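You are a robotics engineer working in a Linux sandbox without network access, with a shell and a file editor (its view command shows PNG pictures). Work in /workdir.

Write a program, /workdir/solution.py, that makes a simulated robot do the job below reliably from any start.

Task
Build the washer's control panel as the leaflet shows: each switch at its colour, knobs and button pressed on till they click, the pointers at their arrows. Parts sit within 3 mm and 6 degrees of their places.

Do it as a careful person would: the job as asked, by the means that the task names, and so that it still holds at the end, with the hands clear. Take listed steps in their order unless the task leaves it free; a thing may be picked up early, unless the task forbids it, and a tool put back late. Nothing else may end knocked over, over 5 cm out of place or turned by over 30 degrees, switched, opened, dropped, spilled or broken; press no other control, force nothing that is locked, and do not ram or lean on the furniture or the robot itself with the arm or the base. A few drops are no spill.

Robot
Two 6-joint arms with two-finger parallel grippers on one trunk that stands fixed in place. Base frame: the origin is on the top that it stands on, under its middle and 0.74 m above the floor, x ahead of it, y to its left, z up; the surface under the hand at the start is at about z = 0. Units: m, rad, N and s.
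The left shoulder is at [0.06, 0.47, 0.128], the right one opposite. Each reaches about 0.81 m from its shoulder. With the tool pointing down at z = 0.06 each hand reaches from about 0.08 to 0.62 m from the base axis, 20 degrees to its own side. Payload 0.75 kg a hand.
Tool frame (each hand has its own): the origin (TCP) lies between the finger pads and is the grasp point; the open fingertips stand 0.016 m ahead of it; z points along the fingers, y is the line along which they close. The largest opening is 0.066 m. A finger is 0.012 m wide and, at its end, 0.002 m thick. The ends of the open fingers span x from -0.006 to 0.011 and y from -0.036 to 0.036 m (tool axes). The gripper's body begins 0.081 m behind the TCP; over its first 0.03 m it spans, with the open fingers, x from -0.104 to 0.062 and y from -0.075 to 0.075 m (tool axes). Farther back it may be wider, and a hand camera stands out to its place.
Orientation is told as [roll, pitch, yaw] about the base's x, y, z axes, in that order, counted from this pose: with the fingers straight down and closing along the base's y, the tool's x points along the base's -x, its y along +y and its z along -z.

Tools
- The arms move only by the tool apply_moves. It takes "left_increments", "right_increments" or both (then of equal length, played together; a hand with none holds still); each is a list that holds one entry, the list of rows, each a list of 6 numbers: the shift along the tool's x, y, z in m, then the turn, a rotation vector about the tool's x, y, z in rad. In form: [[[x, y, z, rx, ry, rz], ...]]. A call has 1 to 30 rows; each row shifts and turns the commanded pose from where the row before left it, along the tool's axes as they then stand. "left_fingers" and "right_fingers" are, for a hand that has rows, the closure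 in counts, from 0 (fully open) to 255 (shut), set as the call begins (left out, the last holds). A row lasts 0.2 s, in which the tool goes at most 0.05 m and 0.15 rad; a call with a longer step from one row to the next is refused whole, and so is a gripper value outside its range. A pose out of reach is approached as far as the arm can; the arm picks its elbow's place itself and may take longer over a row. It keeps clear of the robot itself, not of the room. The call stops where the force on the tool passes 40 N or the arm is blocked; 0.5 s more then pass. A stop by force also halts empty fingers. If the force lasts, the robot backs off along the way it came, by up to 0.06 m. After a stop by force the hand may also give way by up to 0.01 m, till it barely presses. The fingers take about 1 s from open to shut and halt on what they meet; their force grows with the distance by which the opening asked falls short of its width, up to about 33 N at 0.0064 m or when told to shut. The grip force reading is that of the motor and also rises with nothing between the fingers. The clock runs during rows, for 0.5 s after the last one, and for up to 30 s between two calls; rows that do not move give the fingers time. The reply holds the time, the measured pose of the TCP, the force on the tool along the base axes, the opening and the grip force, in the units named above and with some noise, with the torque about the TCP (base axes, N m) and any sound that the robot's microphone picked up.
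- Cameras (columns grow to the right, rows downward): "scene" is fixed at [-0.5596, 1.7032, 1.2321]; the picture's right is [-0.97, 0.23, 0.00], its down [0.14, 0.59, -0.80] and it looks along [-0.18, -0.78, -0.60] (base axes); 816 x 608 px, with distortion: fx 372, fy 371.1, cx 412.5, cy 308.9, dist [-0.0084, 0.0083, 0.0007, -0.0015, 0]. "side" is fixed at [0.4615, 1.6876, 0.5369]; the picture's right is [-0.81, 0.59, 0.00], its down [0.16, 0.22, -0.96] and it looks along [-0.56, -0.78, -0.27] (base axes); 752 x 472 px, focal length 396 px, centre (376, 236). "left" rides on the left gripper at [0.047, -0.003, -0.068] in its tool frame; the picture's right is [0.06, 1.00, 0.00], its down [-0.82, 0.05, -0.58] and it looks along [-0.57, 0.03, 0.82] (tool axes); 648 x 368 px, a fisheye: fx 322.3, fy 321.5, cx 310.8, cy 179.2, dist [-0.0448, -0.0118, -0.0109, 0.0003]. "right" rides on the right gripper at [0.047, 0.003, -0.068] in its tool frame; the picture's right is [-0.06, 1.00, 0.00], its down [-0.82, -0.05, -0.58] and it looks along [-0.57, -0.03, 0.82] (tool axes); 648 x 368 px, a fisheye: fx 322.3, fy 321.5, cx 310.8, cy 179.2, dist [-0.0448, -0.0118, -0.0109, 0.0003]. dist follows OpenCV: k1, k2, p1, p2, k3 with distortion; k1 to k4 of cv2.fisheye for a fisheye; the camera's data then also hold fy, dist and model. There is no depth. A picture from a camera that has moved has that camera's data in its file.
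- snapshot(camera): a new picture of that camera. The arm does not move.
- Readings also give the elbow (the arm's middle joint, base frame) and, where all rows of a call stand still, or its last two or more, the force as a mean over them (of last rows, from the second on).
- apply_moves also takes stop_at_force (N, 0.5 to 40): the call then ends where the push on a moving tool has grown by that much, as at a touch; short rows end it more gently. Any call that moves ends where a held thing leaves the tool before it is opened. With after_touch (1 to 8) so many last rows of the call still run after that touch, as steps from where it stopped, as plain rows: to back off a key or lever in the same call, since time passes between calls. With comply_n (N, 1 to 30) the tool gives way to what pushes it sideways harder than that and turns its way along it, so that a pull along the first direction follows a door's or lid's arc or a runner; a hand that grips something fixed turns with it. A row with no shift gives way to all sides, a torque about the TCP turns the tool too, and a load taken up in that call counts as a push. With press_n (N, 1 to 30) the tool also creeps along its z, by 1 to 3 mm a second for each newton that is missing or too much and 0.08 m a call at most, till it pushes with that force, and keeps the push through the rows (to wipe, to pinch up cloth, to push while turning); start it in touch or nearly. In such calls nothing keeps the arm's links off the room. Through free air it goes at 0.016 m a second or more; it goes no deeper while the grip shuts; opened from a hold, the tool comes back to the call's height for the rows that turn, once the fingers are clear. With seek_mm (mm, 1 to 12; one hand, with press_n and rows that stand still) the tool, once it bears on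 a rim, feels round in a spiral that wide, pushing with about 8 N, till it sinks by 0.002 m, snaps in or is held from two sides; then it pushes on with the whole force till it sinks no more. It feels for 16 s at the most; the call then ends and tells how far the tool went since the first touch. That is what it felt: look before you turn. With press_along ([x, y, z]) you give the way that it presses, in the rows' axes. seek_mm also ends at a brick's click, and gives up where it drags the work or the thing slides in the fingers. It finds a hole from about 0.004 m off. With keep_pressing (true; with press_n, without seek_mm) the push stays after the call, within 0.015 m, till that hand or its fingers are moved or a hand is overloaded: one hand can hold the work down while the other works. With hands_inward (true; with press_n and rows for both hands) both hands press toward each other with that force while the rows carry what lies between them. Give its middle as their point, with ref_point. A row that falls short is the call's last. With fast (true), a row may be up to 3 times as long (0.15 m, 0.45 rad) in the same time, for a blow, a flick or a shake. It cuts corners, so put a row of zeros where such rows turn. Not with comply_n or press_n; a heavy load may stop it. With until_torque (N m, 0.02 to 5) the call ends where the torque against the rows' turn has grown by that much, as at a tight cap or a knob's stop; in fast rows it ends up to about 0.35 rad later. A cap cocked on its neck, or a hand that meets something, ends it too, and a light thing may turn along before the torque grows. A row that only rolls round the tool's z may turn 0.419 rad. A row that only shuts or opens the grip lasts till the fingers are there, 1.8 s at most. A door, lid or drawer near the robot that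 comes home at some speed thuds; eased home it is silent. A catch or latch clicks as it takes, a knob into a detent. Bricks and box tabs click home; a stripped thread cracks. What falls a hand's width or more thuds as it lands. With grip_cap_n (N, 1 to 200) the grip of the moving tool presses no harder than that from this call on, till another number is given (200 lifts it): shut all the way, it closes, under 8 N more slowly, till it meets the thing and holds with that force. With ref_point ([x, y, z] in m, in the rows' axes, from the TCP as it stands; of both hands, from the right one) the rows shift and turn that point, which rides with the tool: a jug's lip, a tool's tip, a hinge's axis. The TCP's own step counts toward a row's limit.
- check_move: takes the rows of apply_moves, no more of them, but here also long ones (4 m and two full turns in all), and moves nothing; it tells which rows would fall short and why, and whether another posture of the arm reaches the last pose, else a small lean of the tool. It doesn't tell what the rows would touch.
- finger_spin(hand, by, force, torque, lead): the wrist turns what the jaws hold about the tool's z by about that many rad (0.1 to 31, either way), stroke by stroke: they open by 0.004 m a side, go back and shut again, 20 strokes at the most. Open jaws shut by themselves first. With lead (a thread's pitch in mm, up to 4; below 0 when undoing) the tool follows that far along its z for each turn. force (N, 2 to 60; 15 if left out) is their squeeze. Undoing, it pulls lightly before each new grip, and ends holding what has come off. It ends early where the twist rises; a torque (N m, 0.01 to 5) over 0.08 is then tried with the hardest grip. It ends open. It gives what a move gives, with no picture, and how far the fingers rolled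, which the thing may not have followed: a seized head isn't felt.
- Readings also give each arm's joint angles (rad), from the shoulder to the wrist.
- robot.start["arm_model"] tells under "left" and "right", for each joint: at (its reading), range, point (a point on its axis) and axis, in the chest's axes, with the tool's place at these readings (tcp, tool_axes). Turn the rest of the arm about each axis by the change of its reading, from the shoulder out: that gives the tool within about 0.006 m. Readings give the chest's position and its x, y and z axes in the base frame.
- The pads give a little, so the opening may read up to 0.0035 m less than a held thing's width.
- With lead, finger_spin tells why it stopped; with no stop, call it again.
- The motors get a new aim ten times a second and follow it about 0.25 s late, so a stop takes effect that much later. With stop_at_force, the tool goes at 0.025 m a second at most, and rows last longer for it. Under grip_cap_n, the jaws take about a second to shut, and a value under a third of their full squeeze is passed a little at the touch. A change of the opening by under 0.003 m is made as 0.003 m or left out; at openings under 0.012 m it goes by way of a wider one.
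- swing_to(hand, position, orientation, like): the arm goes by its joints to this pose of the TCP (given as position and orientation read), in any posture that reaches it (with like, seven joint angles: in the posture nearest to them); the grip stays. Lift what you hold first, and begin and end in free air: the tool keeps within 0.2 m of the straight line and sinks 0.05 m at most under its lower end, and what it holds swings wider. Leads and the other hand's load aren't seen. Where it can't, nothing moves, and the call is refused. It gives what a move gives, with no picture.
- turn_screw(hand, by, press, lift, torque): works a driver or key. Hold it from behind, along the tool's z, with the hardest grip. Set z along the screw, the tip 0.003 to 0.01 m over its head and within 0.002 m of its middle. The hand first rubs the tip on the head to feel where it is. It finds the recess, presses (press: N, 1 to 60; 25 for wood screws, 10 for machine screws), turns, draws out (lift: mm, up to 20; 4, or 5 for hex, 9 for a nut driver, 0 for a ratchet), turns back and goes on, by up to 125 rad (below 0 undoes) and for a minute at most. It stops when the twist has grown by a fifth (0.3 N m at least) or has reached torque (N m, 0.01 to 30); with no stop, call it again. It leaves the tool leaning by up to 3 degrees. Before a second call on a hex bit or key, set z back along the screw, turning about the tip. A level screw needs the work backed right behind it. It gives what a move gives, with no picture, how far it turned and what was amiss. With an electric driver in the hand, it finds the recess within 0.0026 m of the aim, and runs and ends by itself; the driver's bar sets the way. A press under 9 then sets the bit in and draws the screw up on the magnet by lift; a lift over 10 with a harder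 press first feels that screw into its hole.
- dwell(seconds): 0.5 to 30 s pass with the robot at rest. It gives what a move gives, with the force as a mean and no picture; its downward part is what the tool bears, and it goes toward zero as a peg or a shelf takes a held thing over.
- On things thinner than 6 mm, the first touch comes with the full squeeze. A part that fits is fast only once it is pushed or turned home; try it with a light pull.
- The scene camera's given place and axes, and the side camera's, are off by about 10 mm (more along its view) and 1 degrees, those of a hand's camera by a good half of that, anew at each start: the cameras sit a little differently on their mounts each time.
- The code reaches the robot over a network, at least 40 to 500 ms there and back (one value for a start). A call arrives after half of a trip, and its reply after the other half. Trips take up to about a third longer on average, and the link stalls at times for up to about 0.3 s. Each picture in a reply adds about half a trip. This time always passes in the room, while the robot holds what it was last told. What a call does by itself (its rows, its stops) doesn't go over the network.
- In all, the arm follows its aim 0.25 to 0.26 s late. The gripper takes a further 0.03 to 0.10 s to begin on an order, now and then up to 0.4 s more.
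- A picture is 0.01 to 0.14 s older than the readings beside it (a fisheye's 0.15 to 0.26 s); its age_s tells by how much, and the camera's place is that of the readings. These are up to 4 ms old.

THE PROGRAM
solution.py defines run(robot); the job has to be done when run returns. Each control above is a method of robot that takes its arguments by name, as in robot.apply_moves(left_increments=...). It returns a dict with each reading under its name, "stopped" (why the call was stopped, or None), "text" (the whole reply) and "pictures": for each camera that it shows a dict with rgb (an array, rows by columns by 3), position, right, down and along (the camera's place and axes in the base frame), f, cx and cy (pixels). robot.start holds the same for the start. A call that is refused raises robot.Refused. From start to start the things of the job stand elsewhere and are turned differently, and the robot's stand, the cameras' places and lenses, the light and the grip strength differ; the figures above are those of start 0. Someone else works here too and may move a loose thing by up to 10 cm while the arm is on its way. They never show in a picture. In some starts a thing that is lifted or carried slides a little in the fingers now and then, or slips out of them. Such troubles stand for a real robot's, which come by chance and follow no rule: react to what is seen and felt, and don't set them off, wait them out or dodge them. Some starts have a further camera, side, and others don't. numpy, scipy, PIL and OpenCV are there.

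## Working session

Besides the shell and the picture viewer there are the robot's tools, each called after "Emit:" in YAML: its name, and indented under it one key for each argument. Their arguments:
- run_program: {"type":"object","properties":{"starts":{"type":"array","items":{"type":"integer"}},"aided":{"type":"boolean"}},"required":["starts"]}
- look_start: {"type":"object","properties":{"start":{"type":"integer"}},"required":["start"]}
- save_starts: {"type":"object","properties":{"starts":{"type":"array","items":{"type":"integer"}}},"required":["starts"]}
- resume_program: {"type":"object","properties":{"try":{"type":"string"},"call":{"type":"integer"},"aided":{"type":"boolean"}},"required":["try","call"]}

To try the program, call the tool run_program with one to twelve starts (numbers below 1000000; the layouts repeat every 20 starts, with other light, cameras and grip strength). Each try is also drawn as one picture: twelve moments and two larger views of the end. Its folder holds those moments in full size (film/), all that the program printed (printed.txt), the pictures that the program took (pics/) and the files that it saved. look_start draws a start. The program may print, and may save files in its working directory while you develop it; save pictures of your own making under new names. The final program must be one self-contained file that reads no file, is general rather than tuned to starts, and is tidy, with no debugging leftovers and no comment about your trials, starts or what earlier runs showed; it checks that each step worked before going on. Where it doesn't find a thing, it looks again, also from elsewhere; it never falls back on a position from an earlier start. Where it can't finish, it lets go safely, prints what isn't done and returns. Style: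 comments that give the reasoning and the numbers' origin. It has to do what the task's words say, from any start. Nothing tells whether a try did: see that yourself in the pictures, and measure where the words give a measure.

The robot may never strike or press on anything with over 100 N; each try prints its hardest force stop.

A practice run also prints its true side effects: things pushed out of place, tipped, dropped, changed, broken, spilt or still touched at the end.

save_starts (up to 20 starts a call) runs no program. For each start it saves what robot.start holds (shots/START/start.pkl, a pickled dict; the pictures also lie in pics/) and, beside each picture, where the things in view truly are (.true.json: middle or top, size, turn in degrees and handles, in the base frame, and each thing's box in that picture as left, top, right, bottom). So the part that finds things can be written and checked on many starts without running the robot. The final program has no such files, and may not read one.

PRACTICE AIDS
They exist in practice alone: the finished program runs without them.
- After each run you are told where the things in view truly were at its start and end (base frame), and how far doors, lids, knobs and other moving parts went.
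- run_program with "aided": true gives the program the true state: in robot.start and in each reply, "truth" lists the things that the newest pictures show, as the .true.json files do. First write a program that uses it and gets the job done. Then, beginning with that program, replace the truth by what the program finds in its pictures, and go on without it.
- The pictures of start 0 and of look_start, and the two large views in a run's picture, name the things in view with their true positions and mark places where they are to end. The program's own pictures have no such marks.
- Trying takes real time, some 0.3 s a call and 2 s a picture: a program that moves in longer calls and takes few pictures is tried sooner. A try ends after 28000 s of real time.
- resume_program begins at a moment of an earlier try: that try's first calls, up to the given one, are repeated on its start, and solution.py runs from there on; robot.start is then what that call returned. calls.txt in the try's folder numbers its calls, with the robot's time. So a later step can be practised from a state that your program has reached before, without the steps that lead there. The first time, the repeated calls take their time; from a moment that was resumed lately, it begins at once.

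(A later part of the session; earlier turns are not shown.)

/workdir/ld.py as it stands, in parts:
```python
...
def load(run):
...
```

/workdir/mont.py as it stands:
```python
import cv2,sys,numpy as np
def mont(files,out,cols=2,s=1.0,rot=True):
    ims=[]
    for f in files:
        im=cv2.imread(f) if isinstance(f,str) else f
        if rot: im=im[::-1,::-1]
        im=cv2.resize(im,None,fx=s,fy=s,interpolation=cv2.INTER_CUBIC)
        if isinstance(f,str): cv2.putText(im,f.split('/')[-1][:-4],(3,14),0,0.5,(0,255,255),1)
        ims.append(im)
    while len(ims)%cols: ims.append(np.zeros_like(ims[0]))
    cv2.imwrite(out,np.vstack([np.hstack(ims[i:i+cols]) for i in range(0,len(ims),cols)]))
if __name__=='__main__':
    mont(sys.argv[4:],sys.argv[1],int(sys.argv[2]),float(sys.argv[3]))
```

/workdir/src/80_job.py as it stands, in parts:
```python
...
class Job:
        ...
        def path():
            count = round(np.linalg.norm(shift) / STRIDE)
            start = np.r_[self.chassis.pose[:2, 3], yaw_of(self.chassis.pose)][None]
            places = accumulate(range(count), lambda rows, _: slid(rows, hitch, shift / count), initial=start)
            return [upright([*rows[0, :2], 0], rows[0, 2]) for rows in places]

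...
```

View /workdir/runs/007_start101/film.png

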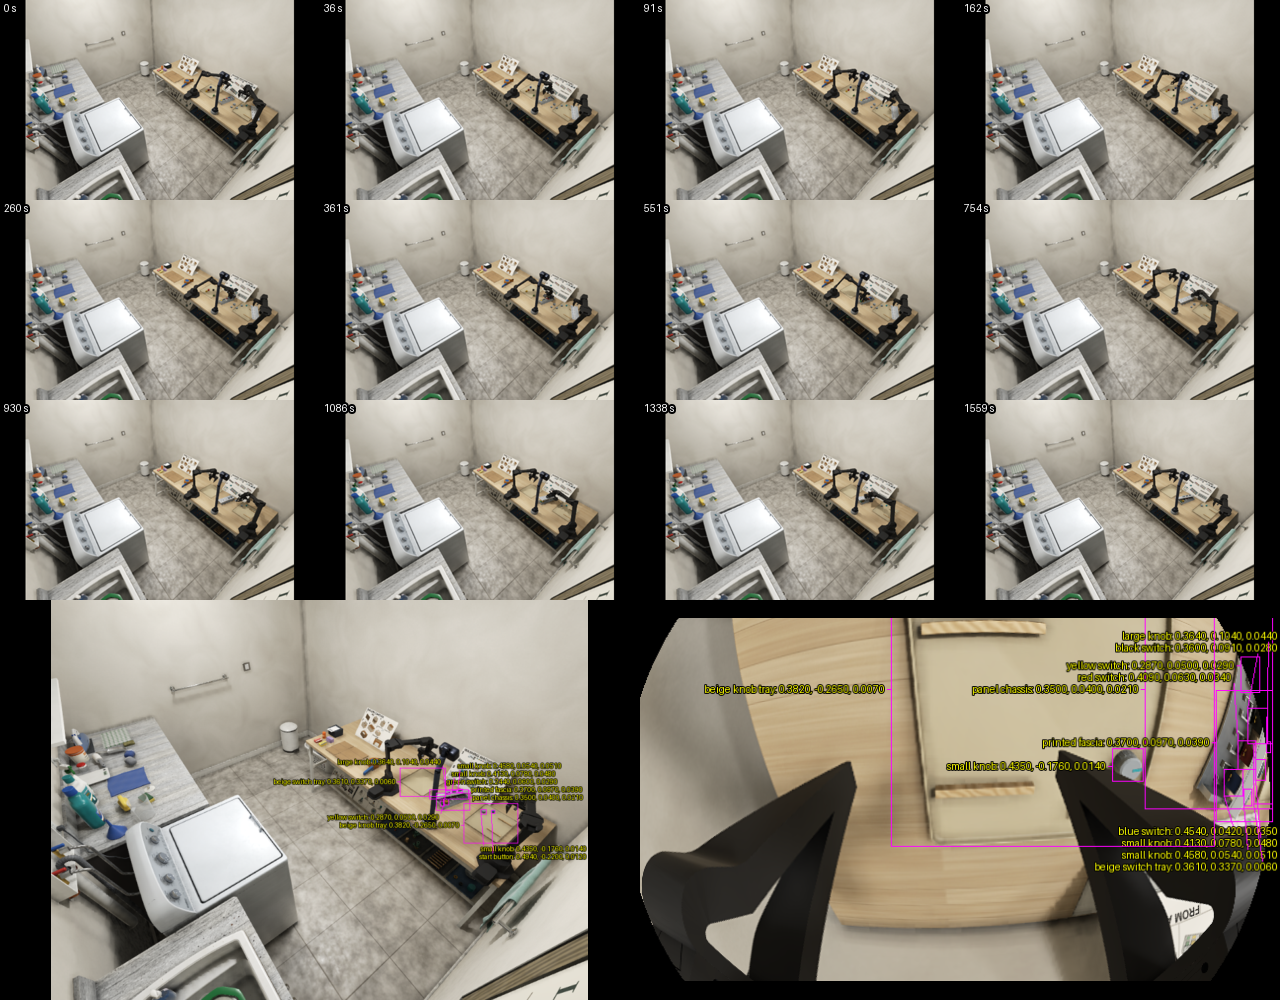

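```bash
cd /workdir; cat runs/007_start113/printed.txt; grep -n '' runs/007_start113/notes.txt | grep -v 'calibrated\|sighted' | awk '/grasp fascia/{f=1} f' | cut -d: -f2- | cut -c1-200 | head -190
```

```text
Fitting the small knob: it doesn't go in
Fitting the small knob: the small knob is nowhere to be seen
Fitting the small knob: the small knob is nowhere to be seen
Fitting the small knob: the small knob is nowhere to be seen
Stopped: the small knob couldn't be fitted
Not fitted: small knob, large knob, small knob, button
[392 726] grasp fascia cost 1.38 tilt/gap/rolls/stretch 25.00 15.86 [-2.  -1.8] [339.1 515.6]
[397 738] panel chassis w0.66 n249 [254   5   0] 11 err [3.9 0.3 0.4 0.1 0.1 0.5] tilt0
[397 738] grasp fascia cost 1.39 tilt/gap/rolls/stretch 25.00 15.86 [-2.  -1.8] [339.1 515.8]
[402 746] hover fascia w0.85 n209 [ 386 -281   13] 0 err [ 4.1  0.2 -1.8 -0.8  0.2  0.1] tilt0
[408 758]   at grasp [-0.1  0.2  0.4 -0.2 -0.4 -0.1]
[409 760]   closed 5.20 [ 0.2  0.   0.7 -0.2 -0.2  0. ]
[413 767] held fascia w0.65 n52 [253   3  64] 11 err [ 4.5  0.1 -0.4 -2.1 -0.7  1. ] tilt0 [-0.3 -0.1  0.5 -2.3 -0.8  0.4]
[415 770]   z 23.62 [ 0.4 -1.2 23.1 -0.6 -0.7 -0.1] [0.  2.9 3.3] 5.20 
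[416 772]   z 20.62 [-0.1 -1.7 21.3 -0.6 -0.6 -0.3] [-0.3  1.6  3.2] 5.20 
[417 773]   z 17.62 [-0.2  0.6 16.6  0.1 -0.5 -0.2] [0.6 3.  3.5] 5.20 
[418 775]   z 14.62 [ 1.  -0.2 14.1 -0.3 -0.9  0.3] [0.3 2.4 3.1] 5.20 
[419 776]   z 12.77 [ 0.5 -0.4 13.2 -0.4 -0.8  0.2] [-0.3 -1.9  2.3] 5.20 
[420 778]   z 11.66 [-0.7 -0.1 12.  -0.1 -0.5 -0.3] [-0.4  0.8  3.1] 5.20 
[421 779]   z 11.00 [ 0.6  0.2 11.8 -0.3 -0.9  0.1] [0.8 1.6 3.6] 5.20 
[422 780]   z 10.60 [ 0.1 -0.1 10.3 -0.3 -0.6  0.1] [-0.3 -2.4  2.2] 5.20 
[423 782]   z 8.60 [ 0.3  0.6  9.2 -0.1 -0.6  0.1] [-0.1  1.7  3.2] 5.20 
[424 783]   z 6.60 [-0.1  0.4  7.6 -0.1 -0.6  0.1] [0.6 2.8 3.6] 5.20 
[425 785]   z 4.60 [ 0.1  0.9  6.2 -0.1 -0.6  0.1] [-0.2  0.7  5.1] 5.20 
[426 786]   z 2.60 [ 0.3  0.6  2.8 -0.2 -0.6  0.3] [0.2 1.5 4.4] 5.20 
[427 788]   z 0.60 [-0.1  0.1  0.9 -0.2 -0.5  0.1] [0.4 2.6 3.7] 5.20 
[428 789]   z -1.40 [ 0.1  0.  -0.5 -0.3 -0.6  0.2] [-0.9 -1.9  4. ] 5.20 
[429 791]   z -3.40 [ 0.4  0.3 -1.2 -0.3 -0.6  0.3] [0.1 2.7 6.8] 5.20 
[430 792]   z -5.40 [ 0.6  0.4 -2.4 -0.2 -0.8  0.5] [-0.3  4.3  8.8] 5.30 
[436 802] CONFIRM fascia w0.65 n133 [254   5  35] 12 err [ 4.6  0.4  0.4 -2.8  0.1  0.5] tilt0 [ 0.7  0.2  0.5 -2.9  0.1  0.1] 
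[436 802] grasp small knob cost 0.08 tilt/gap/rolls/stretch 0.00 8.70 [ 0.4 -0.2] [378.2 487. ]
[441 814] hover small knob w0.71 n106 [ 306 -206    6] -52 err [ 2.   2.7  1.6  0.  -0.2 -0.2] tilt0
[447 825]   at grasp [ 0.  -0.7  0.3  0.4  0.3 -0. ]
[448 827]   closed 27.60 [ 0.1  0.3  0.4 -0.   0.3 -0. ]
[452 835] held small knob w0.50 n64 [156 -16  63] 11 err [ 3.3 -0.2  2.4  1.  -0.2  0.1] tilt0 [-0.1  0.4 -0.4  1.2 -0.1 -0.2]
[452 835] panel fascia w0.79 n137 [254   4  35] 11 err [ 4.1 -0.8  0.1 -2.8  0.3  0.2] tilt0
[454 838]   z 18.16 [ 0.4 -0.3 18.  -0.3 -0.4  0.1] [ 0.3 -0.9  2.7] 27.60 
[455 840]   z 16.30 [-0.8 -0.9 15.2 -0.5 -0.1 -0.1] [0.2 2.2 4.2] 27.60 
[456 841]   z 15.18 [ 1.  -1.6 14.6 -0.6 -0.6  0.1] [0.9 2.  3.7] 27.60 
[457 843]   z 14.51 [ 0.9 -1.7 14.3 -0.6 -0.6 -0.2] [-0.7 -4.2  1.6] 27.60 
[458 844]   z 14.10 [-1.1 -0.4 13.  -0.5 -0.1  0.1] [0.3 2.8 4. ] 27.60 
[459 846]   z 13.80 [-0.6 -0.4 13.4 -0.5 -0.2 -0.1] [-0.2 -0.3 -6.9] 27.60 
[460 847]   z 13.50 [ 0.2 -0.3 14.3 -0.4 -0.5  0.2] [ 0.7  2.4 -5.4] 27.60 
[461 849]   z 13.20 [ 0.1 -0.5 12.8 -0.4 -0.4 -0.1] [0.8 3.9 4.2] 27.60 
[462 850]   z 12.90 [-0.8 -0.4 12.4 -0.4 -0.2 -0.1] [-0.8 -3.8  0.9] 27.60 
[463 852]   z 12.60 [ 0.2 -0.8 12.8 -0.4 -0.4  0.2] [ 0.3  2.6 -5.4] 27.60 
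[464 853]   z 12.30 [ 0.6 -0.4 12.8 -0.3 -0.5 -0. ] [0.7 2.6 4.5] 27.60 
[465 854]   z 12.00 [-0.9 -0.6 11.7 -0.4 -0.2 -0.1] [-0.5 -0.8  2.9] 27.60 
[466 856]   z 10.00 [ 0.1 -1.  10.  -0.6 -0.4 -0. ] [-1.  -3.3  2.4] 27.60 
[467 857]   z 8.00 [-0.  -1.1  8.8 -0.7 -0.3 -0. ] [-0.2 -2.2  3.2] 27.60 
[468 859]   z 6.00 [ 0.1 -0.2  7.6 -0.5 -0.5 -0. ] [0.7 2.6 4.7] 27.60 
[469 860]   z 4.00 [-0.1 -0.4  5.4 -0.5 -0.5 -0. ] [0.2 2.6 4.6] 27.60 
[470 862]   z 2.00 [ 0.1 -0.3  3.  -0.5 -0.5 -0. ] [0.9 2.8 4.8] 27.60 
[471 863]   z 0.00 [ 0.2 -0.1  2.7 -0.5 -0.5 -0. ] [0.4 1.1 6.6] 27.60 
[472 864]   press -0.29 [-0.2  1.   8.2] 27.60 
[473 866]   press -0.58 [ 1.3  6.  12.7] 27.60 
[474 867]   press -0.68 [ 1.   5.  14.1] 27.60 
[475 868] HEARD snap
[475 868]   press -1.57 [ 0.9  6.5 16.4] 27.60 snap
[481 877] CONFIRM small knob w0.50 n77 [156 -15  40] 11 err [ 4.2 -0.8  2.1 -1.2 -0.1  0.3] tilt0 [ 0.2  0.1  0.9  1.6 -0.4  0.1] snap
[481 877] grasp small knob cost 0.57 tilt/gap/rolls/stretch 0.00 8.25 [-0.6  1.6] [465.8 515.7]
[485 884] hover small knob w0.69 n103 [ 331 -109    6] 111 err [-1.7 -3.3  1.9 -0.   0.1  0.2] tilt0
[491 894]   at grasp [-0.3 -0.1 -0.4 -0.1  0.1 -0. ]
[492 896]   closed 27.80 [-0.2 -0.2 -0.2 -0.   0.1 -0.1]
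[498 909] held small knob w0.41 n54 [208  -6  63] 11 err [ 4.  -0.9  3.1 -3.9 -0.   0. ] tilt4 [ 0.1 -0.1 -1.1 -0.7 -0.2 -0.3]
[498 909] panel fascia w0.85 n107 [255   5  33] 11 err [ 4.8 -1.  -1.7 -2.7  0.2  0.1] tilt0
[500 913]   z 20.04 [ 0.5 -0.8 19.3 -0.1 -0.   0.2] [0.7 2.9 4.8] 27.80 snap
[501 914]   z 17.43 [-0.4 -1.  16.6 -0.2  0.4 -0. ] [-1.6 -2.8  2.1] 27.80 snap
[502 916]   z 15.86 [-0.4 -1.3 15.3 -0.2  0.5 -0. ] [-0.   1.5  3.5] 27.80 snap
[503 917]   z 14.91 [-0.3 -1.4 14.9 -0.2  0.5 -0. ] [-0.6  0.2  3.5] 27.80 snap
[504 918]   z 14.35 [-0.4 -1.4 13.7 -0.3  0.6 -0.1] [-1.4 -4.6  2.2] 27.80 snap
[505 920]   z 14.01 [ 0.7  1.4 15.1  0.4  0.2  0.3] [ 0.1  0.4 -5.5] 27.80 snap
[506 922]   z 13.71 [ 0.3 -1.5 13.5 -0.3  0.3  0. ] [1.  2.8 3.6] 27.80 snap
[507 923]   z 13.41 [-0.2 -1.3 13.1 -0.2  0.5 -0.1] [-2.5 -6.1  2.5] 27.80 snap
[508 924]   z 13.11 [-0.3 -1.2 12.9 -0.2  0.5 -0.1] [-1.3 -2.5  2.7] 27.80 snap
[509 926]   z 12.81 [-0.3 -1.  12.6 -0.2  0.5 -0.1] [ -4.7 -12.8   0.8] 27.80 snap
[510 927]   z 12.51 [-0.2  0.3 12.7 -0.1  0.4  0.3] [-1.2 -0.8  7. ] 27.80 snap
[511 929]   z 12.21 [-0.6 -1.8 11.7 -0.5  0.7 -0.1] [-2.6 -6.3  0.4] 27.80 snap
[512 930]   z 10.21 [ 0.2  1.  10.8  0.1  0.5 -0.1] [-1.4 -3.4  3.2] 27.80 
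[513 932]   z 8.21 [1.3 1.4 8.5 0.2 0.3 0.2] [-1.8 -4.   2.2] 27.80 
[514 933]   z 6.21 [ 0.7  0.9  7.5 -0.1  0.4 -0.1] [-0.2 -1.1  2.6] 27.80 
[515 935]   z 4.21 [ 0.3  1.6  5.2  0.   0.6 -0.2] [-0.3  0.1  4.4] 27.80 
[516 936]   z 2.21 [-0.1  1.7  4.7  0.   0.6  0.2] [-3.5 -7.5  5.1] 27.80 
[517 938]   z 0.21 [-0.2  1.8  4.2 -0.1  0.4 -0.1] [-0.4  1.6 13.1] 27.80 
[520 941] held small knob w0.39 n51 [208  -1  63] 11 err [ 3.2 -0.4  2.7 -2.1  0.8  0.4] tilt2 [-0.1  0.1  0.1  0.2  0.4  0.4]
[520 941] panel fascia w0.84 n108 [255   5  32] 11 err [ 4.  -0.6 -2.  -2.7  0.2  0.2] tilt0
[522 945]   z 20.17 [ 0.2 -1.  20.7 -0.1  0.2  0. ] [-0.2 -1.5  1.9] 27.80 
[523 946]   z 17.50 [ 0.3  0.  18.9  0.1  0.3  0.1] [1.  2.6 4.7] 27.80 
[524 948]   z 15.90 [ 0.1  0.1 16.2  0.2  0.3  0.1] [0.5 3.2 4.2] 27.80 
[525 949]   z 14.94 [ 0.2 -1.2 14.5 -0.   0.2  0.1] [1.  2.6 4. ] 27.80 
[526 950]   z 14.36 [-0.1 -0.8 14.1 -0.   0.2 -0.2] [-0.4 -1.8  3.1] 27.80 
[527 952]   z 14.02 [-0.2 -0.1 13.6  0.2  0.2  0.1] [0.8 3.6 6.4] 27.80 
[528 953]   z 12.02 [-0.3  0.1 13.4  0.2  0.2  0.1] [-1.8 -3.7  6.1] 27.80 
[529 955]   z 10.02 [-0.3  0.1 13.4  0.2  0.2  0.2] [-1.3 -1.4 10.1] 27.80 
[532 958] held small knob w0.39 n51 [207  -2  62] 12 err [ 3.3 -0.9  2.9 -2.2  0.5 -0.1] tilt2 [-0.   0.1  0.1  0.1  0.   0.2]
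[532 958] panel fascia w0.85 n111 [255   5  32] 11 err [ 4.3 -0.5 -2.  -2.7  0.2  0.3] tilt0
[534 961]   z 19.39 [-0.2  0.  20.5  0.4  0.1  0.1] [0.8 3.  4.6] 27.80 
[535 963]   z 17.03 [ 0.6 -1.2 17.  -0.  -0.1 -0.1] [0.8 2.5 4.4] 27.80 
[536 964]   z 15.62 [-0.3 -1.  15.2 -0.1  0.   0.1] [-0.6 -4.5  4. ] 27.80 
[537 966]   z 14.77 [-0.1 -1.  15.2 -0.1  0.  -0.2] [-2.2 -5.5  5.2] 27.80 
[538 967]   z 14.26 [ 0.  -0.5 15.2 -0.  -0.   0.1] [ 0.9  2.6 10.9] 27.80 
[539 969]   z 13.96 [ 0.2 -0.6 15.3  0.1 -0.1 -0.1] [ 1.   1.6 11.3] 27.80 
[540 970]   z 13.66 [ 0.6  0.3 15.5  0.3 -0.2 -0.1] [ 2.8  7.7 15.2] 27.80 
[541 972]   z 13.36 [ 0.6  0.2 15.4  0.3 -0.2  0.2] [ 3.   8.  14.9] 27.80 
[542 973]   z 13.06 [ 0.5  0.1 15.4  0.5 -0.3 -0.1] [ 3.9 10.4 16.1] 27.80 
[543 974]   z 12.76 [ 0.4  0.1 15.4  0.5 -0.2 -0.2] [ 2.9  7.1 16.2] 27.80 
[544 976]   z 12.46 [ 0.6  0.3 15.3  0.6 -0.3 -0.2] [ 3.5  8.9 18.8] 27.80 
[545 977]   z 12.16 [ 0.8 -0.  15.1  0.7 -0.4  0.1] [ 1.9  4.  17.2] 27.80 
[548 980] held small knob w0.40 n53 [209  -4  57] 12 err [ 3.4 -0.7  2.3 -1.3  1.8  0.7] tilt3 [-0.2  0.2 -0.   1.2  1.7  0.2]
[548 980] panel fascia w0.85 n106 [256   5  32] 11 err [ 4.5 -0.7 -2.  -2.8  0.1  0.3] tilt0
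[550 984]   z 17.10 [-2.   0.3 17.7 -0.2  0.6  0.2] [ 0.3 -0.1 -4.3] 27.80 
[551 985]   z 15.66 [-1.5 -2.6  6.9 -1.5  0.5  0.3] [1.3 3.  4.5] 27.80 
[552 987]   z 14.80 [-0.3 -1.2 11.3 -1.2  0.2 -0.3] [ 0.1  1.1 -5.2] 27.80 
[553 989]   z 14.28 [-0.2 -0.8 13.1 -1.   0.2  0.1] [ 0.1  1.9 -6.2] 27.80 
[554 990]   z 13.97 [-0.7 -1.8 12.2 -1.1  0.3  0.1] [ 5.  16.2 -0.4] 27.80 
[555 992]   z 13.67 [ 0.6  0.2 14.6 -0.6 -0.1  0.1] [ 0.6  3.4 -4.3] 27.80 
[556 993]   z 13.37 [-1.5 -1.7  8.6 -1.4  0.6 -0.1] [0.3 1.4 4.1] 27.80 
[557 995]   z 13.07 [ 0.7  1.3 15.6 -0.3 -0.1 -0.1] [ 2.5 10.3 -2.5] 27.80 
[558 996]   z 12.77 [-1.  -2.4 11.2 -1.1  0.3 -0.1] [0.5 2.5 4.1] 27.80 
[559 998]   z 12.47 [ 0.3 -0.8 13.1 -0.9  0.1  0.2] [-0.  1. -5.] 27.80 
[560 999]   z 12.17 [-0.3 -0.4 12.8 -0.8  0.3  0.1] [1.5 5.8 9.6] 27.80 
[561 1001]   z 11.87 [-0.4 -1.4 10.  -0.9  0.3 -0.2] [0.6 3.2 4.5] 27.80 
[562 1002]   z 9.87 [-0.6 -1.3  5.5 -1.1  0.5  0.1] [-0.1  0.9  2.3] 27.80 
[563 1004]   z 7.87 [-0.7 -1.3  5.9 -1.1  0.5  0. ] [ 0.1  0.2 -7. ] 27.80 
[564 1005]   z 5.87 [-0.1 -0.6  7.1 -0.8  0.3  0.1] [ 1.3  5.7 -4.1] 27.80 
[565 1006]   z 3.87 [-0.3 -0.2  5.2 -0.9  0.4  0.1] [-0.5 -2.2  5.2] 27.80 
[566 1008]   z 1.87 [-0.2  0.1  4.8 -0.8  0.3  0.1] [-1.7 -2.5  7.1] 27.80 
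[569 1011] held small knob w0.38 n49 [207  -4  61] 12 err [ 2.7 -0.2  3.  -2.   1.2  0.7] tilt4 [-0.2  0.5 -0.   1.5  0.6  0.5]
[569 1011] panel fascia w0.85 n93 [255   4  32] 11 err [ 4.5 -0.5 -2.3 -2.7  0.1  0.4] tilt0
[571 1015]   z 18.78 [-0.3 -1.2 17.7 -0.4  0.1 -0. ] [0.7 1.  4. ] 27.80 
[572 1016]   z 16.67 [ 0.1 -0.9 16.9 -0.4  0.1 -0. ] [0.9 2.1 4.4] 27.80 
[573 1018]   z 15.40 [-0.4 -0.8 14.1 -0.3  0.2 -0. ] [1.1 3.9 4.4] 27.80 
[574 1019]   z 14.64 [-0.5 -0.6 16.2 -0.1  0.1  0.2] [ 2.1  7.  -3.6] 27.80 
[575 1021]   z 14.18 [-0.1 -0.7 14.9 -0.2 -0.1 -0.2] [1.2 2.6 4.1] 27.80 
[576 1022]   z 13.88 [-0.4 -0.7 14.4 -0.3 -0.2  0. ] [-1.5 -3.5  3.8] 27.80 
[577 1024]   z 13.58 [-0.8 -0.7 13.5 -0.4 -0.1  0.1] [-1.7 -3.5  4.9] 27.80 
[578 1025]   z 13.28 [-0.3 -1.  11.9 -0.7 -0.1  0.1] [-1.9 -4.4  3.1] 27.80 
[579 1026]   z 12.98 [ 0.8 -0.4 13.2 -0.4 -0.2 -0.3] [-0.8 -1.9 -6.5] 27.80 
[580 1028]   z 12.68 [ 0.2 -1.2 12.1 -0.6 -0.1  0. ] [-0.2 -1.2  2.4] 27.80 
[581 1029]   z 12.38 [ 0.7  1.1 12.8  0.1 -0.2  0. ] [ 1.4  5.8 -3.9] 27.80 
[582 1031]   z 12.08 [ 0.7 -0.4 11.9 -0.4 -0.2  0. ] [-0.2  0.2  2.5] 27.80 
[583 1032]   z 10.08 [ 0.4 -0.4  8.6 -0.4 -0.1  0. ] [0.7 4.2 3.8] 27.80 
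[584 1034]   z 8.08 [ 0.5  0.3  8.1 -0.4 -0.1  0. ] [0.6 3.8 4.1] 27.80 
[585 1035]   z 6.08 [-1.2  0.2  5.3 -0.3  0.   0.2] [1.3 6.5 6.7] 27.80 
[586 1037]   z 4.08 [-1.1  0.3  5.  -0.3 -0.  -0. ] [-1.   0.2  5.6] 27.80 
[587 1038]   z 2.08 [-1.1  0.4  4.9 -0.3 -0.  -0.1] [-0.9  0.2  7.5] 27.80 
[590 1042] held small knob w0.40 n52 [207  -4  60] 11 err [ 3.8 -0.2  2.5 -2.4 -0.1  0.3] tilt5 [ 0.   0.2 -0.   0.6 -0.1  0. ]
[590 1042] panel fascia w0.85 n91 [256   5  32] 11 err [ 4.9 -0.3 -2.3 -2.7  0.1  0.5] tilt0
[592 1045]   z 18.21 [ 0.3 -1.2 16.6 -0.2 -0.1 -0.1] [-0.3  0.5  3.4] 27.80 
[593 1046]   z 16.33 [ 0.3 -1.3 15.6 -0.2 -0.1 -0.1] [0.7 3.1 4.6] 27.80 
[594 1048]   z 15.20 [ 0.4 -0.9 15.4 -0.2 -0.2  0.2] [1.2 4.  9.9] 27.80 
[595 1049]   z 14.52 [ 0.3 -0.5 15.6  0.  -0.2 -0. ] [ 1.6  5.7 11.8] 27.80 
[596 1051]   z 14.11 [ 0.4 -0.2 15.6  0.2 -0.2  0. ] [ 2.6 10.4 14.1] 27.80 
[597 1052]   z 13.81 [ 0.4 -0.1 15.6  0.3 -0.3  0. ] [ 2.4  9.9 15.2] 27.80 
[598 1054]   z 13.51 [ 0.3 -0.1 15.6  0.4 -0.3  0. ] [ 2.8  9.3 15.6] 27.80 
[599 1055]   z 13.21 [ 0.3 -0.3 15.6  0.4 -0.3 -0.2] [ 0.3  0.5 11.6] 27.80 
[600 1057]   z 12.91 [ 0.3 -0.2 15.5  0.5 -0.3 -0.2] [ 0.7  2.7 14.9] 27.80 
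[602 1060] TROUBLE small knob it doesn't go in
[607 1068] grasp small knob cost 0.22 tilt/gap/rolls/stretch -9.00 8.81 [-0. -0.] [491.4 486.2]
[613 1081] hover small knob w0.13 n26 [207  -7  61] 48 err [-4.3 20.2 28.3 -2.3  0.2 52.2] tilt90
[616 1085] searched small knob w0.14 n7 [ 545 -100    3] -145 err [ 11.  105.1   3.2  -0.1  -0.1 -34.7] tilt0
[618 1089] searched small knob w0.11 n15 [ 436 -323    2] -59 err [257.7  79.3   2.1   0.   -0.   51.2] tilt0
[620 1092] searched small knob w0.05 n6 [ 349 -511    1] 171 err [464.2  61.7   1.2   0.1  -0.  -78.9] tilt0
[622 1094] searched small knob w0.26 n3 [380 101   1] 100 err [-121.6 -119.     0.8   -0.    -0.  -150. ] tilt0
[624 1097] searched small knob w0.06 n5 [313 266   1] -131 err [  81.8  299.8  -32.3    0.1    0.1 -127.1] tilt90
[625 1101] STOPPED right stopped in row 13 (right hand): the arm was blocked (upper arm on something outside); the commanded pose is now the measured one
[627 1103] searched small knob w0.07 n10 [ 253 -121    2] 3 err [ 49.8 -90.8 -30.8  -0.    0.    7.5] tilt90
[629 1106] searched small knob w0.36 n8 [206  62   1] -26 err [-10.1  89.  -31.6   0.   -0.  -21.6] tilt90
[631 1108] searched small knob w0.10 n7 [101 381   2] -152 err [  25.3  398.9  -35.6   -0.    -0.  -162.7] tilt0
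[635 1117] searched small knob w0.07 n2 [109  22   2] -162 err [ -35.3   44.3  -36.2    0.     0.  -172.7] tilt0
[637 1122] searched small knob w0.22 n23 [ 163 -469    1] -88 err [ -16.4 -444.1  -31.5    0.2   -0.   -84.4] tilt90
[639 1125] searched small knob w0.18 n18 [ 260 -123    2] -115 err [  56.1  -92.5  -30.9    0.    -0.  -110.8] tilt90
[641 1128] searched small knob w0.30 n4 [369 103   1] 117 err [-119.6 -129.3    1.2   -0.    -0.  -132.9] tilt0
[642 1131] STOPPED right stopped in row 11 (right hand): the arm was blocked (upper arm on something outside); the commanded pose is now the measured one
[644 1133] searched small knob w0.13 n16 [ 148 -435    2] 5 err [ -33.5 -411.7  -30.8   -0.    -0.1    8.9] tilt90
[646 1136] searched small knob w0.34 n6 [106  43   1] -68 err [-34.4  66.1 -36.8  -0.    0.  -78.7] tilt0
[648 1139] searched small knob w0.17 n4 [103  18   1] -169 err [ -41.6   41.6  -36.5    0.     0.  -179.5] tilt0
[652 1150] searched small knob w0.00 n0 [395  68   2] -175 err [-95.9 -93.1   1.9  -0.    0.  -64.6] tilt0
[654 1154] searched small knob w0.14 n15 [ 156 -457    2] -40 err [ -23.7 -433.   -31.4    0.     0.   -35.7] tilt90
[656 1157] searched small knob w0.18 n15 [ 152 -437    2] 35 err [ -29.5 -412.6  -30.7   -0.1   -0.1   38.7] tilt90
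[658 1159] searched small knob w0.09 n9 [ 254 -316    2] 88 err [  64.3 -284.9  -30.6    0.1    0.    92.5] tilt90
[659 1162] STOPPED right stopped in row 11 (right hand): the arm was blocked (upper arm on something outside); the commanded pose is now the measured one
[661 1165] searched small knob w0.07 n11 [  98 -375    2] -92 err [-121.7 -343.4  -36.3    0.    -0.1 -103. ] tilt0
[663 1168] searched small knob w0.48 n14 [119  31   2] 18 err [-23.4  51.8 -36.2   0.    0.    7.1] tilt0
[665 1170] searched small knob w0.33 n5 [408  56   0] 170 err [-89.3 -77.3   0.3  -0.   -0.  -80.1] tilt0
[665 1170] TROUBLE small knob the small knob is nowhere to be seen
[670 1178] grasp small knob cost 0.22 tilt/gap/rolls/stretch -9.00 8.81 [-0. -0.] [491.4 486.2]
[675 1189] hover small knob w0.12 n23 [207  -7  62] 47 err [-4.  19.5 29.  -2.   0.2 51.3] tilt90
[678 1193] searched small knob w0.15 n8 [ 545 -100    3] -145 err [ 11.4 104.7   3.   -0.1  -0.1 -34.7] tilt0
[680 1197] searched small knob w0.11 n15 [ 436 -324    2] -110 err [258.3  79.    1.9   0.    0.   -0.5] tilt0
[682 1200] searched small knob w0.06 n7 [ 355 -511    1] -160 err [462.1  66.6   1.3   0.1  -0.1 -49.8] tilt0
[684 1202] searched small knob w0.32 n5 [381 101   1] 101 err [-122.3 -118.2    1.1   -0.    -0.  -149.1] tilt0
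[686 1205] searched small knob w0.05 n5 [315 268   0] 23 err [ 84.2 301.2 -32.5   0.1  -0.   26.6] tilt90
[687 1209] STOPPED right stopped in row 13 (right hand): the arm was blocked (upper arm on something outside); the commanded pose is now the measured one
[689 1211] searched small knob w0.15 n17 [ 247 -121    2] 154 err [ 43.3 -90.9 -31.   -0.2   0.1 158.1] tilt90
[691 1213] searched small knob w0.38 n7 [180  58   1] 70 err [ 41.7  65.9 -36.7   0.   -0.   58.6] tilt0
```

```bash
cd /workdir; cat runs/007_start115/printed.txt; cat runs/007_start115/notes.txt | grep -v 'calibrated\|sighted' | awk '/grasp fascia/{f=1} f' | cut -c1-200 | head -120
```

```text
Fitting the fascia: it doesn't go in
Fitting the fascia: the chassis is nowhere to be seen
Fitting the fascia: the chassis is nowhere to be seen
Fitting the fascia: the chassis is nowhere to be seen
Stopped: the fascia couldn't be fitted
Not fitted: fascia, small knob, small knob, large knob, small knob, button
[319 653] grasp fascia cost 0.77 tilt/gap/rolls/stretch 9.00 19.11 [-0.3 -2.4] [393.7 516.4]
[324 664] panel chassis w0.65 n219 [248  -1   0] 34 err [-4.6 -2.5 -0.1 -0.  -0.1 -1.2] tilt0
[324 664] grasp fascia cost 0.74 tilt/gap/rolls/stretch 9.00 19.11 [-0.3 -2.4] [393.7 515.8]
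[330 679] hover fascia w0.17 n44 [ 379 -359   13] -27 err [ 21.9 -37.1  12.1   0.  -34.3 148.6] tilt0
[334 687] searched fascia w0.89 n227 [ 394 -403   -2] 180 err [ 8.1  6.7 -2.3 -0.3 -0.1 -1.3] tilt0
[334 687] grasp fascia cost 0.77 tilt/gap/rolls/stretch 9.00 19.11 [ 0.  -2.4] [381.7 515.8]
[338 696] hover fascia w0.81 n161 [ 394 -404   -1] 180 err [ 8.   7.5 -1.1 -0.6 -0.2 -1.3] tilt0
[344 709]   at grasp [-0.4  0.1  0.2  0.1  0.  -0.1]
[345 710]   closed 5.30 [-0.3 -0.1  0.8  0.1  0.1 -0. ]
[351 726] held fascia w0.57 n51 [249   1  63] 33 err [-2.9 -2.6  5.9  5.5 -0.3 -0.7] tilt0 [ 1.1  0.9 -0.5  5.6  0.1 -0.4]
[353 730]   z 23.50 [-0.2  0.1 23.7 -0.4 -0.  -0. ] [-0.1 -3.3  1.8] 5.30 
[354 731]   z 20.50 [ 0.7  0.9 22.1 -0.2 -0.2  0.1] [0.5 3.1 3.7] 5.30 
[355 733]   z 17.50 [ 0.1  0.7 17.2 -0.4 -0.1  0.2] [0.3 2.5 3.8] 5.30 
[356 734]   z 14.50 [ 0.1 -0.1 13.9 -0.5 -0.2 -0.3] [0.5 0.4 3.2] 5.30 
[357 736]   z 12.70 [-0.1  0.6 13.5 -0.4 -0.1 -0.2] [0.2 2.3 3.7] 5.30 
[358 738]   z 11.62 [ 0.5  0.8 11.7 -0.2 -0.3  0.1] [1.  5.3 3.9] 5.30 
[359 739]   z 10.97 [ 0.6  0.7 11.6 -0.5 -0.4  0. ] [0.7 5.5 4.9] 5.30 
[360 741]   z 10.58 [ 0.6  0.9 10.5 -0.4 -0.5  0.1] [ 2.7 12.8  6.2] 5.30 
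[361 742]   z 10.28 [ 0.3  0.6 10.5 -0.5 -0.5  0.1] [-1.4 -5.7 -1.7] 5.30 
[362 744]   z 9.98 [ 0.3  0.6 10.5 -0.5 -0.5  0.1] [-0.7 -0.8  1.1] 5.30 
[363 746]   z 9.68 [ 0.2  0.6 10.5 -0.7 -0.7 -0. ] [1.5 7.1 3. ] 5.30 
[364 747]   z 9.38 [ 0.2  0.6 10.3 -0.7 -0.7 -0. ] [0.8 4.6 5.6] 5.30 
[365 749]   z 7.38 [ 0.3  0.6 10.4 -0.7 -0.8  0.1] [ 2.  13.6 14. ] 5.30 
[368 752] held fascia w0.60 n50 [246  -1  59] 34 err [-3.1 -0.3  7.3  3.6  0.7 -1. ] tilt7 [ 0.1  2.2  0.7 -1.7  0.7  0.2]
[370 756]   z 18.94 [-1.9 -0.5 18.4 -0.5  0.4 -0.1] [-0.8 -0.3  2.9] 5.30 
[371 758]   z 15.94 [-1.   0.  16.2 -0.5  0.2 -0.1] [-0.3  1.9  4. ] 5.30 
[372 759]   z 13.57 [ 0.5  0.  14.6 -0.3 -0.2  0.1] [0.2 5.4 6.1] 5.30 
[373 761]   z 12.14 [ 0.6  0.1 14.4 -0.3 -0.3  0.1] [0.  3.5 7.3] 5.30 
[374 762]   z 11.28 [ 0.7  0.6 12.6 -0.3 -0.4  0.3] [0.2 4.6 8.9] 5.50 
[375 764]   z 10.77 [ 0.7  0.7 12.5 -0.3 -0.4  0.3] [ 0.6  8.7 10.4] 5.50 
[376 765]   z 10.46 [ 0.7  1.1 11.5 -0.3 -0.6  0.1] [ 0.3  8.3 11.3] 5.70 
[377 767]   z 10.16 [ 0.4  0.8 11.6 -0.5 -0.7  0.1] [ 1.9 12.   9.9] 5.70 
[378 769]   z 9.86 [ 0.3  0.8 11.5 -0.7 -0.8  0.1] [ 1.1  8.7 10.6] 5.70 
[379 770]   z 9.56 [ 0.5  0.8 10.7 -0.7 -0.9  0.2] [ 0.9  8.6 11.8] 5.90 
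[380 772]   z 9.26 [ 0.3  0.9 10.1 -0.5 -0.9  0.2] [ 1.1 11.7 11.7] 6.10 
[381 773]   z 8.96 [ 0.2  0.9  9.9 -0.5 -0.9  0.2] [ 2.1 14.4 13.3] 6.20 
[382 775]   z 6.96 [ 0.2  0.9  9.7 -0.3 -1.2  0.2] [ 0.6 12.9 17.5] 6.20 
[385 778] held fascia w0.66 n54 [246  -4  58] 34 err [-3.3 -1.5  6.4  3.5  0.6 -0. ] tilt6 [ 0.  -0.6  1.2 -1.4  0.9  0.3]
[387 782]   z 18.18 [-1.  -0.4 18.   0.3  0.1 -0.6] [-0.4  6.7 13. ] 5.40 
[388 784]   z 15.18 [-0.5 -0.1 17.8  0.3 -0.  -0.4] [-1.2  3.7 13.7] 5.40 
[389 786]   z 13.11 [-0.5  0.1 11.5  0.3  0.  -0.2] [-0.8  5.7 14.1] 5.40 
[390 788]   z 11.87 [ 0.3  0.1 12.3  0.3 -0.1  0.1] [-1.1 -0.2 -3. ] 5.30 
[391 789]   z 9.87 [ 0.8  0.5 11.4  0.4 -0.1  0. ] [ 0.5  7.4 13.7] 5.30 
[392 791]   z 7.87 [ 0.8  0.8 11.   0.6 -0.2  0. ] [-0.1  6.8 17. ] 5.40 
[395 794] held fascia w0.60 n55 [249  -3  56] 34 err [-3.  -2.2  6.4  4.7 -1.6 -0.3] tilt3 [ 0.  -0.8 -0.3  2.1 -2.3  0.1]
[397 798]   z 16.08 [ 0.6 -1.4 15.8  0.2 -0.5  0. ] [ 1.3  5.9 12.5] 6.10 
[398 799]   z 13.65 [ 0.   0.9 12.1  0.6 -0.3 -0. ] [ 1.7  5.2 10.4] 5.40 
[399 801]   z 12.19 [ 0.1  0.9 11.7  0.6 -0.2  0.2] [-0.3 -1.1  4.9] 5.40 
[400 803]   z 11.31 [ 0.1  0.8 11.8  0.5 -0.2  0.3] [1.9 6.8 8.2] 5.40 
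[401 804]   z 10.79 [ 0.7  1.7 10.7  0.5 -0.6  0.4] [ 1.4  9.2 11.7] 5.60 
[402 806]   z 10.47 [ 0.6  1.7 10.4  0.4 -0.5  0.3] [-0.5  2.5  5.6] 5.60 
[403 807]   z 10.17 [ 0.6  1.6 10.8  0.1 -0.8  0.2] [-0.1  5.   6.8] 5.50 
[404 809]   z 9.87 [ 0.5  1.6 10.8 -0.  -0.8  0.2] [-0.1  7.1  7.4] 5.50 
[405 810]   z 9.57 [ 0.4  1.5 10.8 -0.2 -1.  -0.1] [ 2.5 19.4 11.1] 5.50 
[406 812]   z 9.27 [ 0.5  1.8 11.  -0.3 -1.   0.1] [ 0.5 10.5  8.3] 5.50 
[407 814]   z 8.97 [ 0.4  1.6 10.9 -0.3 -1.   0.3] [ 1.8 17.8 11.5] 5.50 
[408 815]   z 8.67 [ 0.3  1.6 10.8 -0.5 -1.   0.2] [ 1.1 13.6 10.3] 5.50 
[409 817]   z 6.67 [ 0.3  1.5  9.7 -0.5 -1.   0.2] [-0.4 12.  16.1] 5.70 
[412 821] held fascia w0.71 n54 [247  -4  55] 34 err [-2.6 -1.1  7.4  4.3  0.8 -0.8] tilt6 [ 1.3  1.2  0.5 -0.3  0.2  0.7]
[414 824]   z 15.06 [-1.  -2.2 14.7  0.2  0.4 -0.2] [-0.1  0.8 -2.7] 5.30 
[415 826]   z 13.03 [-0.3 -2.  11.5  0.3  0.2 -0. ] [ 2.  10.7 16.7] 5.40 
[416 828]   z 11.82 [ 0.8 -0.8 11.9  0.7  0.1  0.2] [ 0.   0.6 -1.4] 5.30 
[417 829]   z 11.09 [ 0.6 -0.4 11.5  0.7  0.1  0.1] [ -4.3 -17.7   7.8] 5.40 
[418 831]   z 10.66 [ 0.4 -0.1 11.2  0.8  0.1 -0.1] [ 2.1  7.5 17.8] 5.40 
[419 832]   z 10.36 [ 0.4 -0.1 11.1  0.8  0.1  0. ] [-2.1 -8.9  9.3] 5.40 
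[420 834]   z 10.06 [ 0.3 -0.1 11.1  0.8  0.1  0. ] [-1.2 -5.7 11.5] 5.40 
[421 836]   z 8.06 [ 0.4  0.1 10.9  0.8  0.1  0. ] [ 0.4  5.2 18.3] 5.50 
[424 839] held fascia w0.62 n50 [247  -5  54] 34 err [-2.5 -1.7  6.3  4.  -2.1  0.9] tilt4 [ 0.1 -1.1 -0.1 -0.2 -3.5  0.9]
[426 843]   z 14.17 [-0.2  0.  13.8  0.8  0.6  0.1] [-1.9 -6.1 -3.2] 5.30 
[427 844]   z 12.50 [-0.2  0.4 10.9  0.6  0.4  0.3] [ 2.8  9.6 16.3] 5.50 
[428 846]   z 11.50 [-0.7 -0.2 15.   0.4  0.6 -0.2] [ -3.1 -10.5  -4.7] 5.30 
[429 848]   z 10.90 [-1.   0.1 11.   0.2  0.3  0. ] [ 1.4  5.8 15.4] 5.40 
[430 849]   z 10.54 [-0.9  0.1 11.1  0.2  0.2  0. ] [ 0.9  7.5 16.3] 5.40 
[431 851]   z 10.24 [-0.9  0.2 11.   0.2  0.2  0. ] [ 0.1  5.1 17.1] 5.40 
[432 852]   z 9.94 [-0.7  0.1 10.9  0.2  0.1  0. ] [-1.6  1.9 17. ] 5.40 
[433 854]   z 9.64 [-0.5  0.2 10.8  0.2 -0.   0.1] [-0.6  4.8 17.8] 5.50 
[434 855]   z 9.34 [-0.5  0.2 10.7  0.2 -0.   0.1] [-2.4 -0.3 16.4] 5.50 
[435 857]   z 9.04 [-0.2  0.3 10.5  0.4 -0.3  0.2] [-1.3  6.2 21. ] 5.60 
[436 859]   z 8.74 [-0.3  0.4 10.5  0.4 -0.4  0.1] [-2.5  0.4 17.3] 5.60 
[437 860]   z 8.44 [-0.1  0.4 10.2  0.6 -0.7  0. ] [-2.9  1.4 19.7] 5.70 
[438 862]   z 6.44 [ 0.   0.4 10.   0.7 -1.3  0.1] [-3.1  1.1 20.2] 5.70 
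[440 865] TROUBLE fascia it doesn't go in
[445 875] grasp fascia cost 0.53 tilt/gap/rolls/stretch 9.00 13.33 [-2.4 -2.4] [510.8 515.8]
[450 881] panel chassis w0.17 n65 [249  -1   0] 34 err [-1.8 -2.7 -0.2 -0.  -0.1 -0.8] tilt0
[454 891] sight right 0.24 110.94
[457 896] sight right 0.37 137.04
[460 903] sight right 0.28 16.06
[463 908] sight right 0.29 137.12
[468 919] sight right 0.19 79.20
[472 929] sight right 0.40 130.87
[474 934] sight right 0.35 115.54
[477 939] sight right 0.17 87.37
[479 943] sight right 0.76 6.43
[481 946] sight right 0.51 47.51
[483 950] sight right 0.36 83.98
[485 954] sight right 0.23 75.44
[486 958] STOPPED right stopped in row 14 (right hand): the arm was blocked (upper arm on something outside); the commanded pose is now the measured one
[488 961] sight right 0.47 52.56
[490 965] sight right 0.31 115.01
[492 968] sight right 0.28 87.13
[496 978] sight right 0.21 72.89
[498 984] sight right 0.19 9.10
[500 987] sight right 0.68 33.43
[502 991] sight right 0.36 106.60
[503 996] STOPPED right stopped in row 12 (right hand): the arm was blocked (upper arm on something outside); the commanded pose is now the measured one
[505 998] sight right 0.47 74.09
[507 1002] sight right 0.38 121.96
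[509 1006] sight right 0.20 89.15
[513 1018] sight right 0.18 85.40
[515 1024] sight right 0.15 24.10
[517 1027] sight right 0.72 12.66
[519 1031] sight right 0.29 64.39
[520 1036] STOPPED right stopped in row 11 (right hand): the arm was blocked; the commanded pose is now the measured one
[522 1038] sight right 0.44 82.97
[524 1042] sight right 0.34 97.06
[526 1046] sight right 0.40 26.65
[526 1046] TROUBLE fascia the chassis is nowhere to be seen
[531 1054] grasp fascia cost 0.53 tilt/gap/rolls/stretch 9.00 13.33 [-2.4 -2.4] [510.8 515.8]
[538 1072] panel chassis w0.18 n66 [248  -2   0] 34 err [-2.7 -2.9 -0.3 -0.  -0.1 -0.9] tilt0
[542 1081] sight right 0.22 103.93
```

```bash
cd /workdir; cat lib.py dev.py ld.py; python3 -c "
import json
for t in json.load(open('shots/0/pics/000_scene.true.json') if __import__('os').path.exists('shots/0/pics/000_scene.true.json') else open(__import__('glob').glob('shots/0/pics/*scene*.true.json')[0])): print(t)
" | cut -c1-330
```

```text
import glob,pickle,json,sys,time
for f in sorted(glob.glob('/workdir/src/*.py')): exec(compile(open(f).read(),f,'exec'))
from ld import load
from mont import mont
np.set_printoptions(precision=2,suppress=True,linewidth=190)
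def camT(p): return frame(p['position'],Rotation.from_matrix(np.array([p['right'],p['down'],p['along']]).T).as_matrix())
def toolT(r,h): return frame(r[h+'_position'],Rotation.from_euler('xyz',r[h+'_orientation']).as_matrix()@np.diag([-1.,1,-1]))
def truthT(t): return upright([t['centre'][0],t['centre'][1],t['foot_top_z'][0]],t['yaw']*DEG)
def tw(t): return np.r_[t[:3]/MM,t[3:]/DEG]
def draw(image,items,s=2,gamma=0.8,crop=None):
    im=cv2.resize((255*(np.clip(image.rgb,0,255)/255)**gamma).astype(np.uint8)[...,::-1],None,fx=s,fy=s,interpolation=cv2.INTER_CUBIC)
    for it in items:
        shape,pose=it[:2]; o=Outline(image,shape,pose,it[2] if len(it)>2 else ())
        if not len(o.points): continue
        off,tr=o.search(2)
        for p,t,d in zip(o.pixels,tr,off):
            cv2.circle(im,tuple((((p+0.5)*s-0.5)*16).round().astype(int)),12,(0,255,0) if t>0 and abs(d)<1 else (255,0,255),-1,cv2.LINE_AA,4)
    if crop is not None: im=im[int(crop[1]*s):int(crop[3]*s),int(crop[0]*s):int(crop[2]*s)]
    return im
def rect(image,Tco,xr,yr,z,res):
    xs=np.arange(xr[0],xr[1],res); ys=np.arange(yr[1],yr[0],-res); A,B=np.meshgrid(xs,ys)
    uv=image.lens.pixels(carry(Tco,np.stack([A,B,np.full_like(A,z)],-1))).astype(np.float32)
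    return np.clip(cv2.remap(image.rgb,uv[...,0],uv[...,1],cv2.INTER_CUBIC),0,255).astype(np.uint8)[...,::-1]
from geo import grid
def wood(rgb):
    a=rgb[::3,::3].reshape(-1,3).astype(float); a=a[a.sum(1)>150]; ch=(a[:,0]-a[:,2])/a.sum(1)
    return np.median(a[ch>np.percentile(ch,50)],0)
def bal(rgb): return np.array([1.12,1,0.81])*140/wood(rgb)
def fingers0(w):
    s=Shape()
    for side in(-1,1):
        def P(x,y,z): return np.array([x,side*(w/MM/2+y),z])
        def line(p,q,out,n):
            t=unit(q-p); eye=np.array([47,0,-68.])-p; eye=unit(eye-t*(eye@t)); o=np.cross(t,eye); o=o*np.sign(o@out)
            s.edge(p,q,eye+0.01*o,-eye+0.01*o,'black',count=n)
        line(P(-1,-.26,16),P(9,-.26,16),Z,10)
        line(P(-.93,0,16),P(-18.3,4.63,-34),-side*Y,30)
        p,q=P(9.26,2.25,16),P(19.44,23.1,-34); line(p,p+0.7*(q-p),X+side*Y+Z,25)
    return s.done()
def fingerbody0(w):
    s=Shape()
    for side in(-1,1):
        f=lambda pts: [[x,side*(w/MM/2+y),z] for x,y,z in pts]
        s.solid(f([(-1,-.3,16),(9.3,-.3,16),(9.3,2.3,16),(-1,2.3,16),(-30,7.5,-68),(18,5,-40),(20,24,-36),(10,45,-75),(-30,45,-75)]))
        s.solid(f([(x,y,z) for y in(4,26) for x,z in((10,-36),(21,-39),(25,-44),(25,-52),(20,-60),(10,-75))]))
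    return s.done()
def calib(p,r,h):
    T=inverse(camT(p))@toolT(r,h); im=Image(p,bal(p['rgb'])); sh=fingers0(r[h+'_gripper_width'])
    fits=[Fit(im,sh,nudged(T,np.r_[dx,dy,0,0,0,0]*MM),T,weights(4.5,0.5),(24,16,8,4,2,2)) for dx in(-5,0,5) for dy in(-5,0,5)]
    return T,max(fits,key=lambda f:f.size).pose
def loadimgs(run):
    P,L=load(run); C={}
    for p in P:
        h=p['cam']
        if h not in('left','right'): continue
        if h not in C: C[h]=calib(p,p['r'],h)+(bal(p['rgb']),)
        T0,T1,b=C[h]; b=b*np.mean(bal(p['rgb'])/b)
        im=Image(p,b); im.screens=[(T1,fingerbody0(p['r'][h+'_gripper_width']),0.001)]
        im.tool=camT(p)@T0; im.cam_tool=T1; im.base_cam=im.tool@inverse(T1); im.p=p; im.tag=p['tag']; im.h=h
        p['im']=im
    return [p['im'] for p in P if 'im' in p],L

def revive(d):
    p=dict(d['p']); p['rgb']=cv2.imdecode(np.frombuffer(p['png'],np.uint8),1)
    im=Image(p,np.array([1.12,1,0.81])*140/d['wood']); im.__dict__.update(d)
    im.screens=[(d['cam_tool'],fingerbody0(p['r'][d['h']+'_gripper_width']),0.001)]
    return im
from lib import *
import types
def tpose(t):
    if 'fascia' in t['name']: return frame(t['centre'], rot(Z * t['yaw'] * DEG) @ rot(-X * t['tilt'] * DEG)) @ frame([0, 0, -0.0105])
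    return upright([t['centre'][0], t['centre'][1], t['foot_top_z'][0]], t['yaw'] * DEG) @ frame([0, -0.0052 if 'switch' in t['name'] else 0, 0])
def view1(d,balance):
    p=dict(d['p']); p['rgb']=cv2.imdecode(np.frombuffer(p['png'],np.uint8),1)
    h=types.SimpleNamespace(balance=balance,joints=d['joints'],tool=d['base_cam']@d['mount'],cam_tool=d['mount'],width=p['r'][d['h']+'_gripper_width'],side=d['h'])
    v=View(p,h); v.truth=d['truth']; v.tag=d['tag']; return v
def c1views():
    for st,L in pickle.load(open('c1.pkl','rb')).items():
        B={h:np.array([1.12,1,0.81])*140/[d for d in L if d['h']==h][1]['wood'] for h in('left','right')}
        for d in L:
            if d['tag'] and not d['tag'].startswith(('fing','wall')): yield st,view1(d,B[d['h']])
def showtop(t,cue=None):
    if cue is None: im=np.clip(t.rgb,0,255).astype(np.uint8)[...,::-1]
    else:
        s=t.rgb @ CUE_MIX[CUE_INDEX[cue]] / (t.rgb.mean(axis=2) + 25); s=(s-np.median(s[t.seen>0]))*t.seen
        im=np.repeat(np.clip(128+s*350,0,255).astype(np.uint8)[...,None],3,2)
    return np.ascontiguousarray(im[::-1,::-1])
def tpx(p): return (int(GRID.shape[1]-1-(p[1]+0.68)/CELL),int(GRID.shape[0]-1-p[0]/CELL))
def tbox(im,T,half,col): cv2.polylines(im,[np.array([tpx(carry(T,[a*half[0]*MM,b*half[1]*MM,0])) for a,b in((1,1),(1,-1),(-1,-1),(-1,1))])],True,col,1)
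import pickle,cv2,numpy as np
def load(run):
    L=pickle.load(open(f'runs/{run}/log.pkl','rb'))
    out=[];last=None
    for l in L:
        r=l['r']
        if 'left_position' in r: last=r
        for c,p in r['pictures'].items():
            if l['name']=='start' and c in('scene','side'): continue
            p=dict(p); p['rgb']=cv2.imdecode(np.frombuffer(p['png'],np.uint8),1); p['cam']=c; p['tag']=l['tag']; p['r']=last; p['truth']=r.get('truth'); p['cmd']=l.get('cmd'); out.append(p)
    return out,L
time_s
things
```

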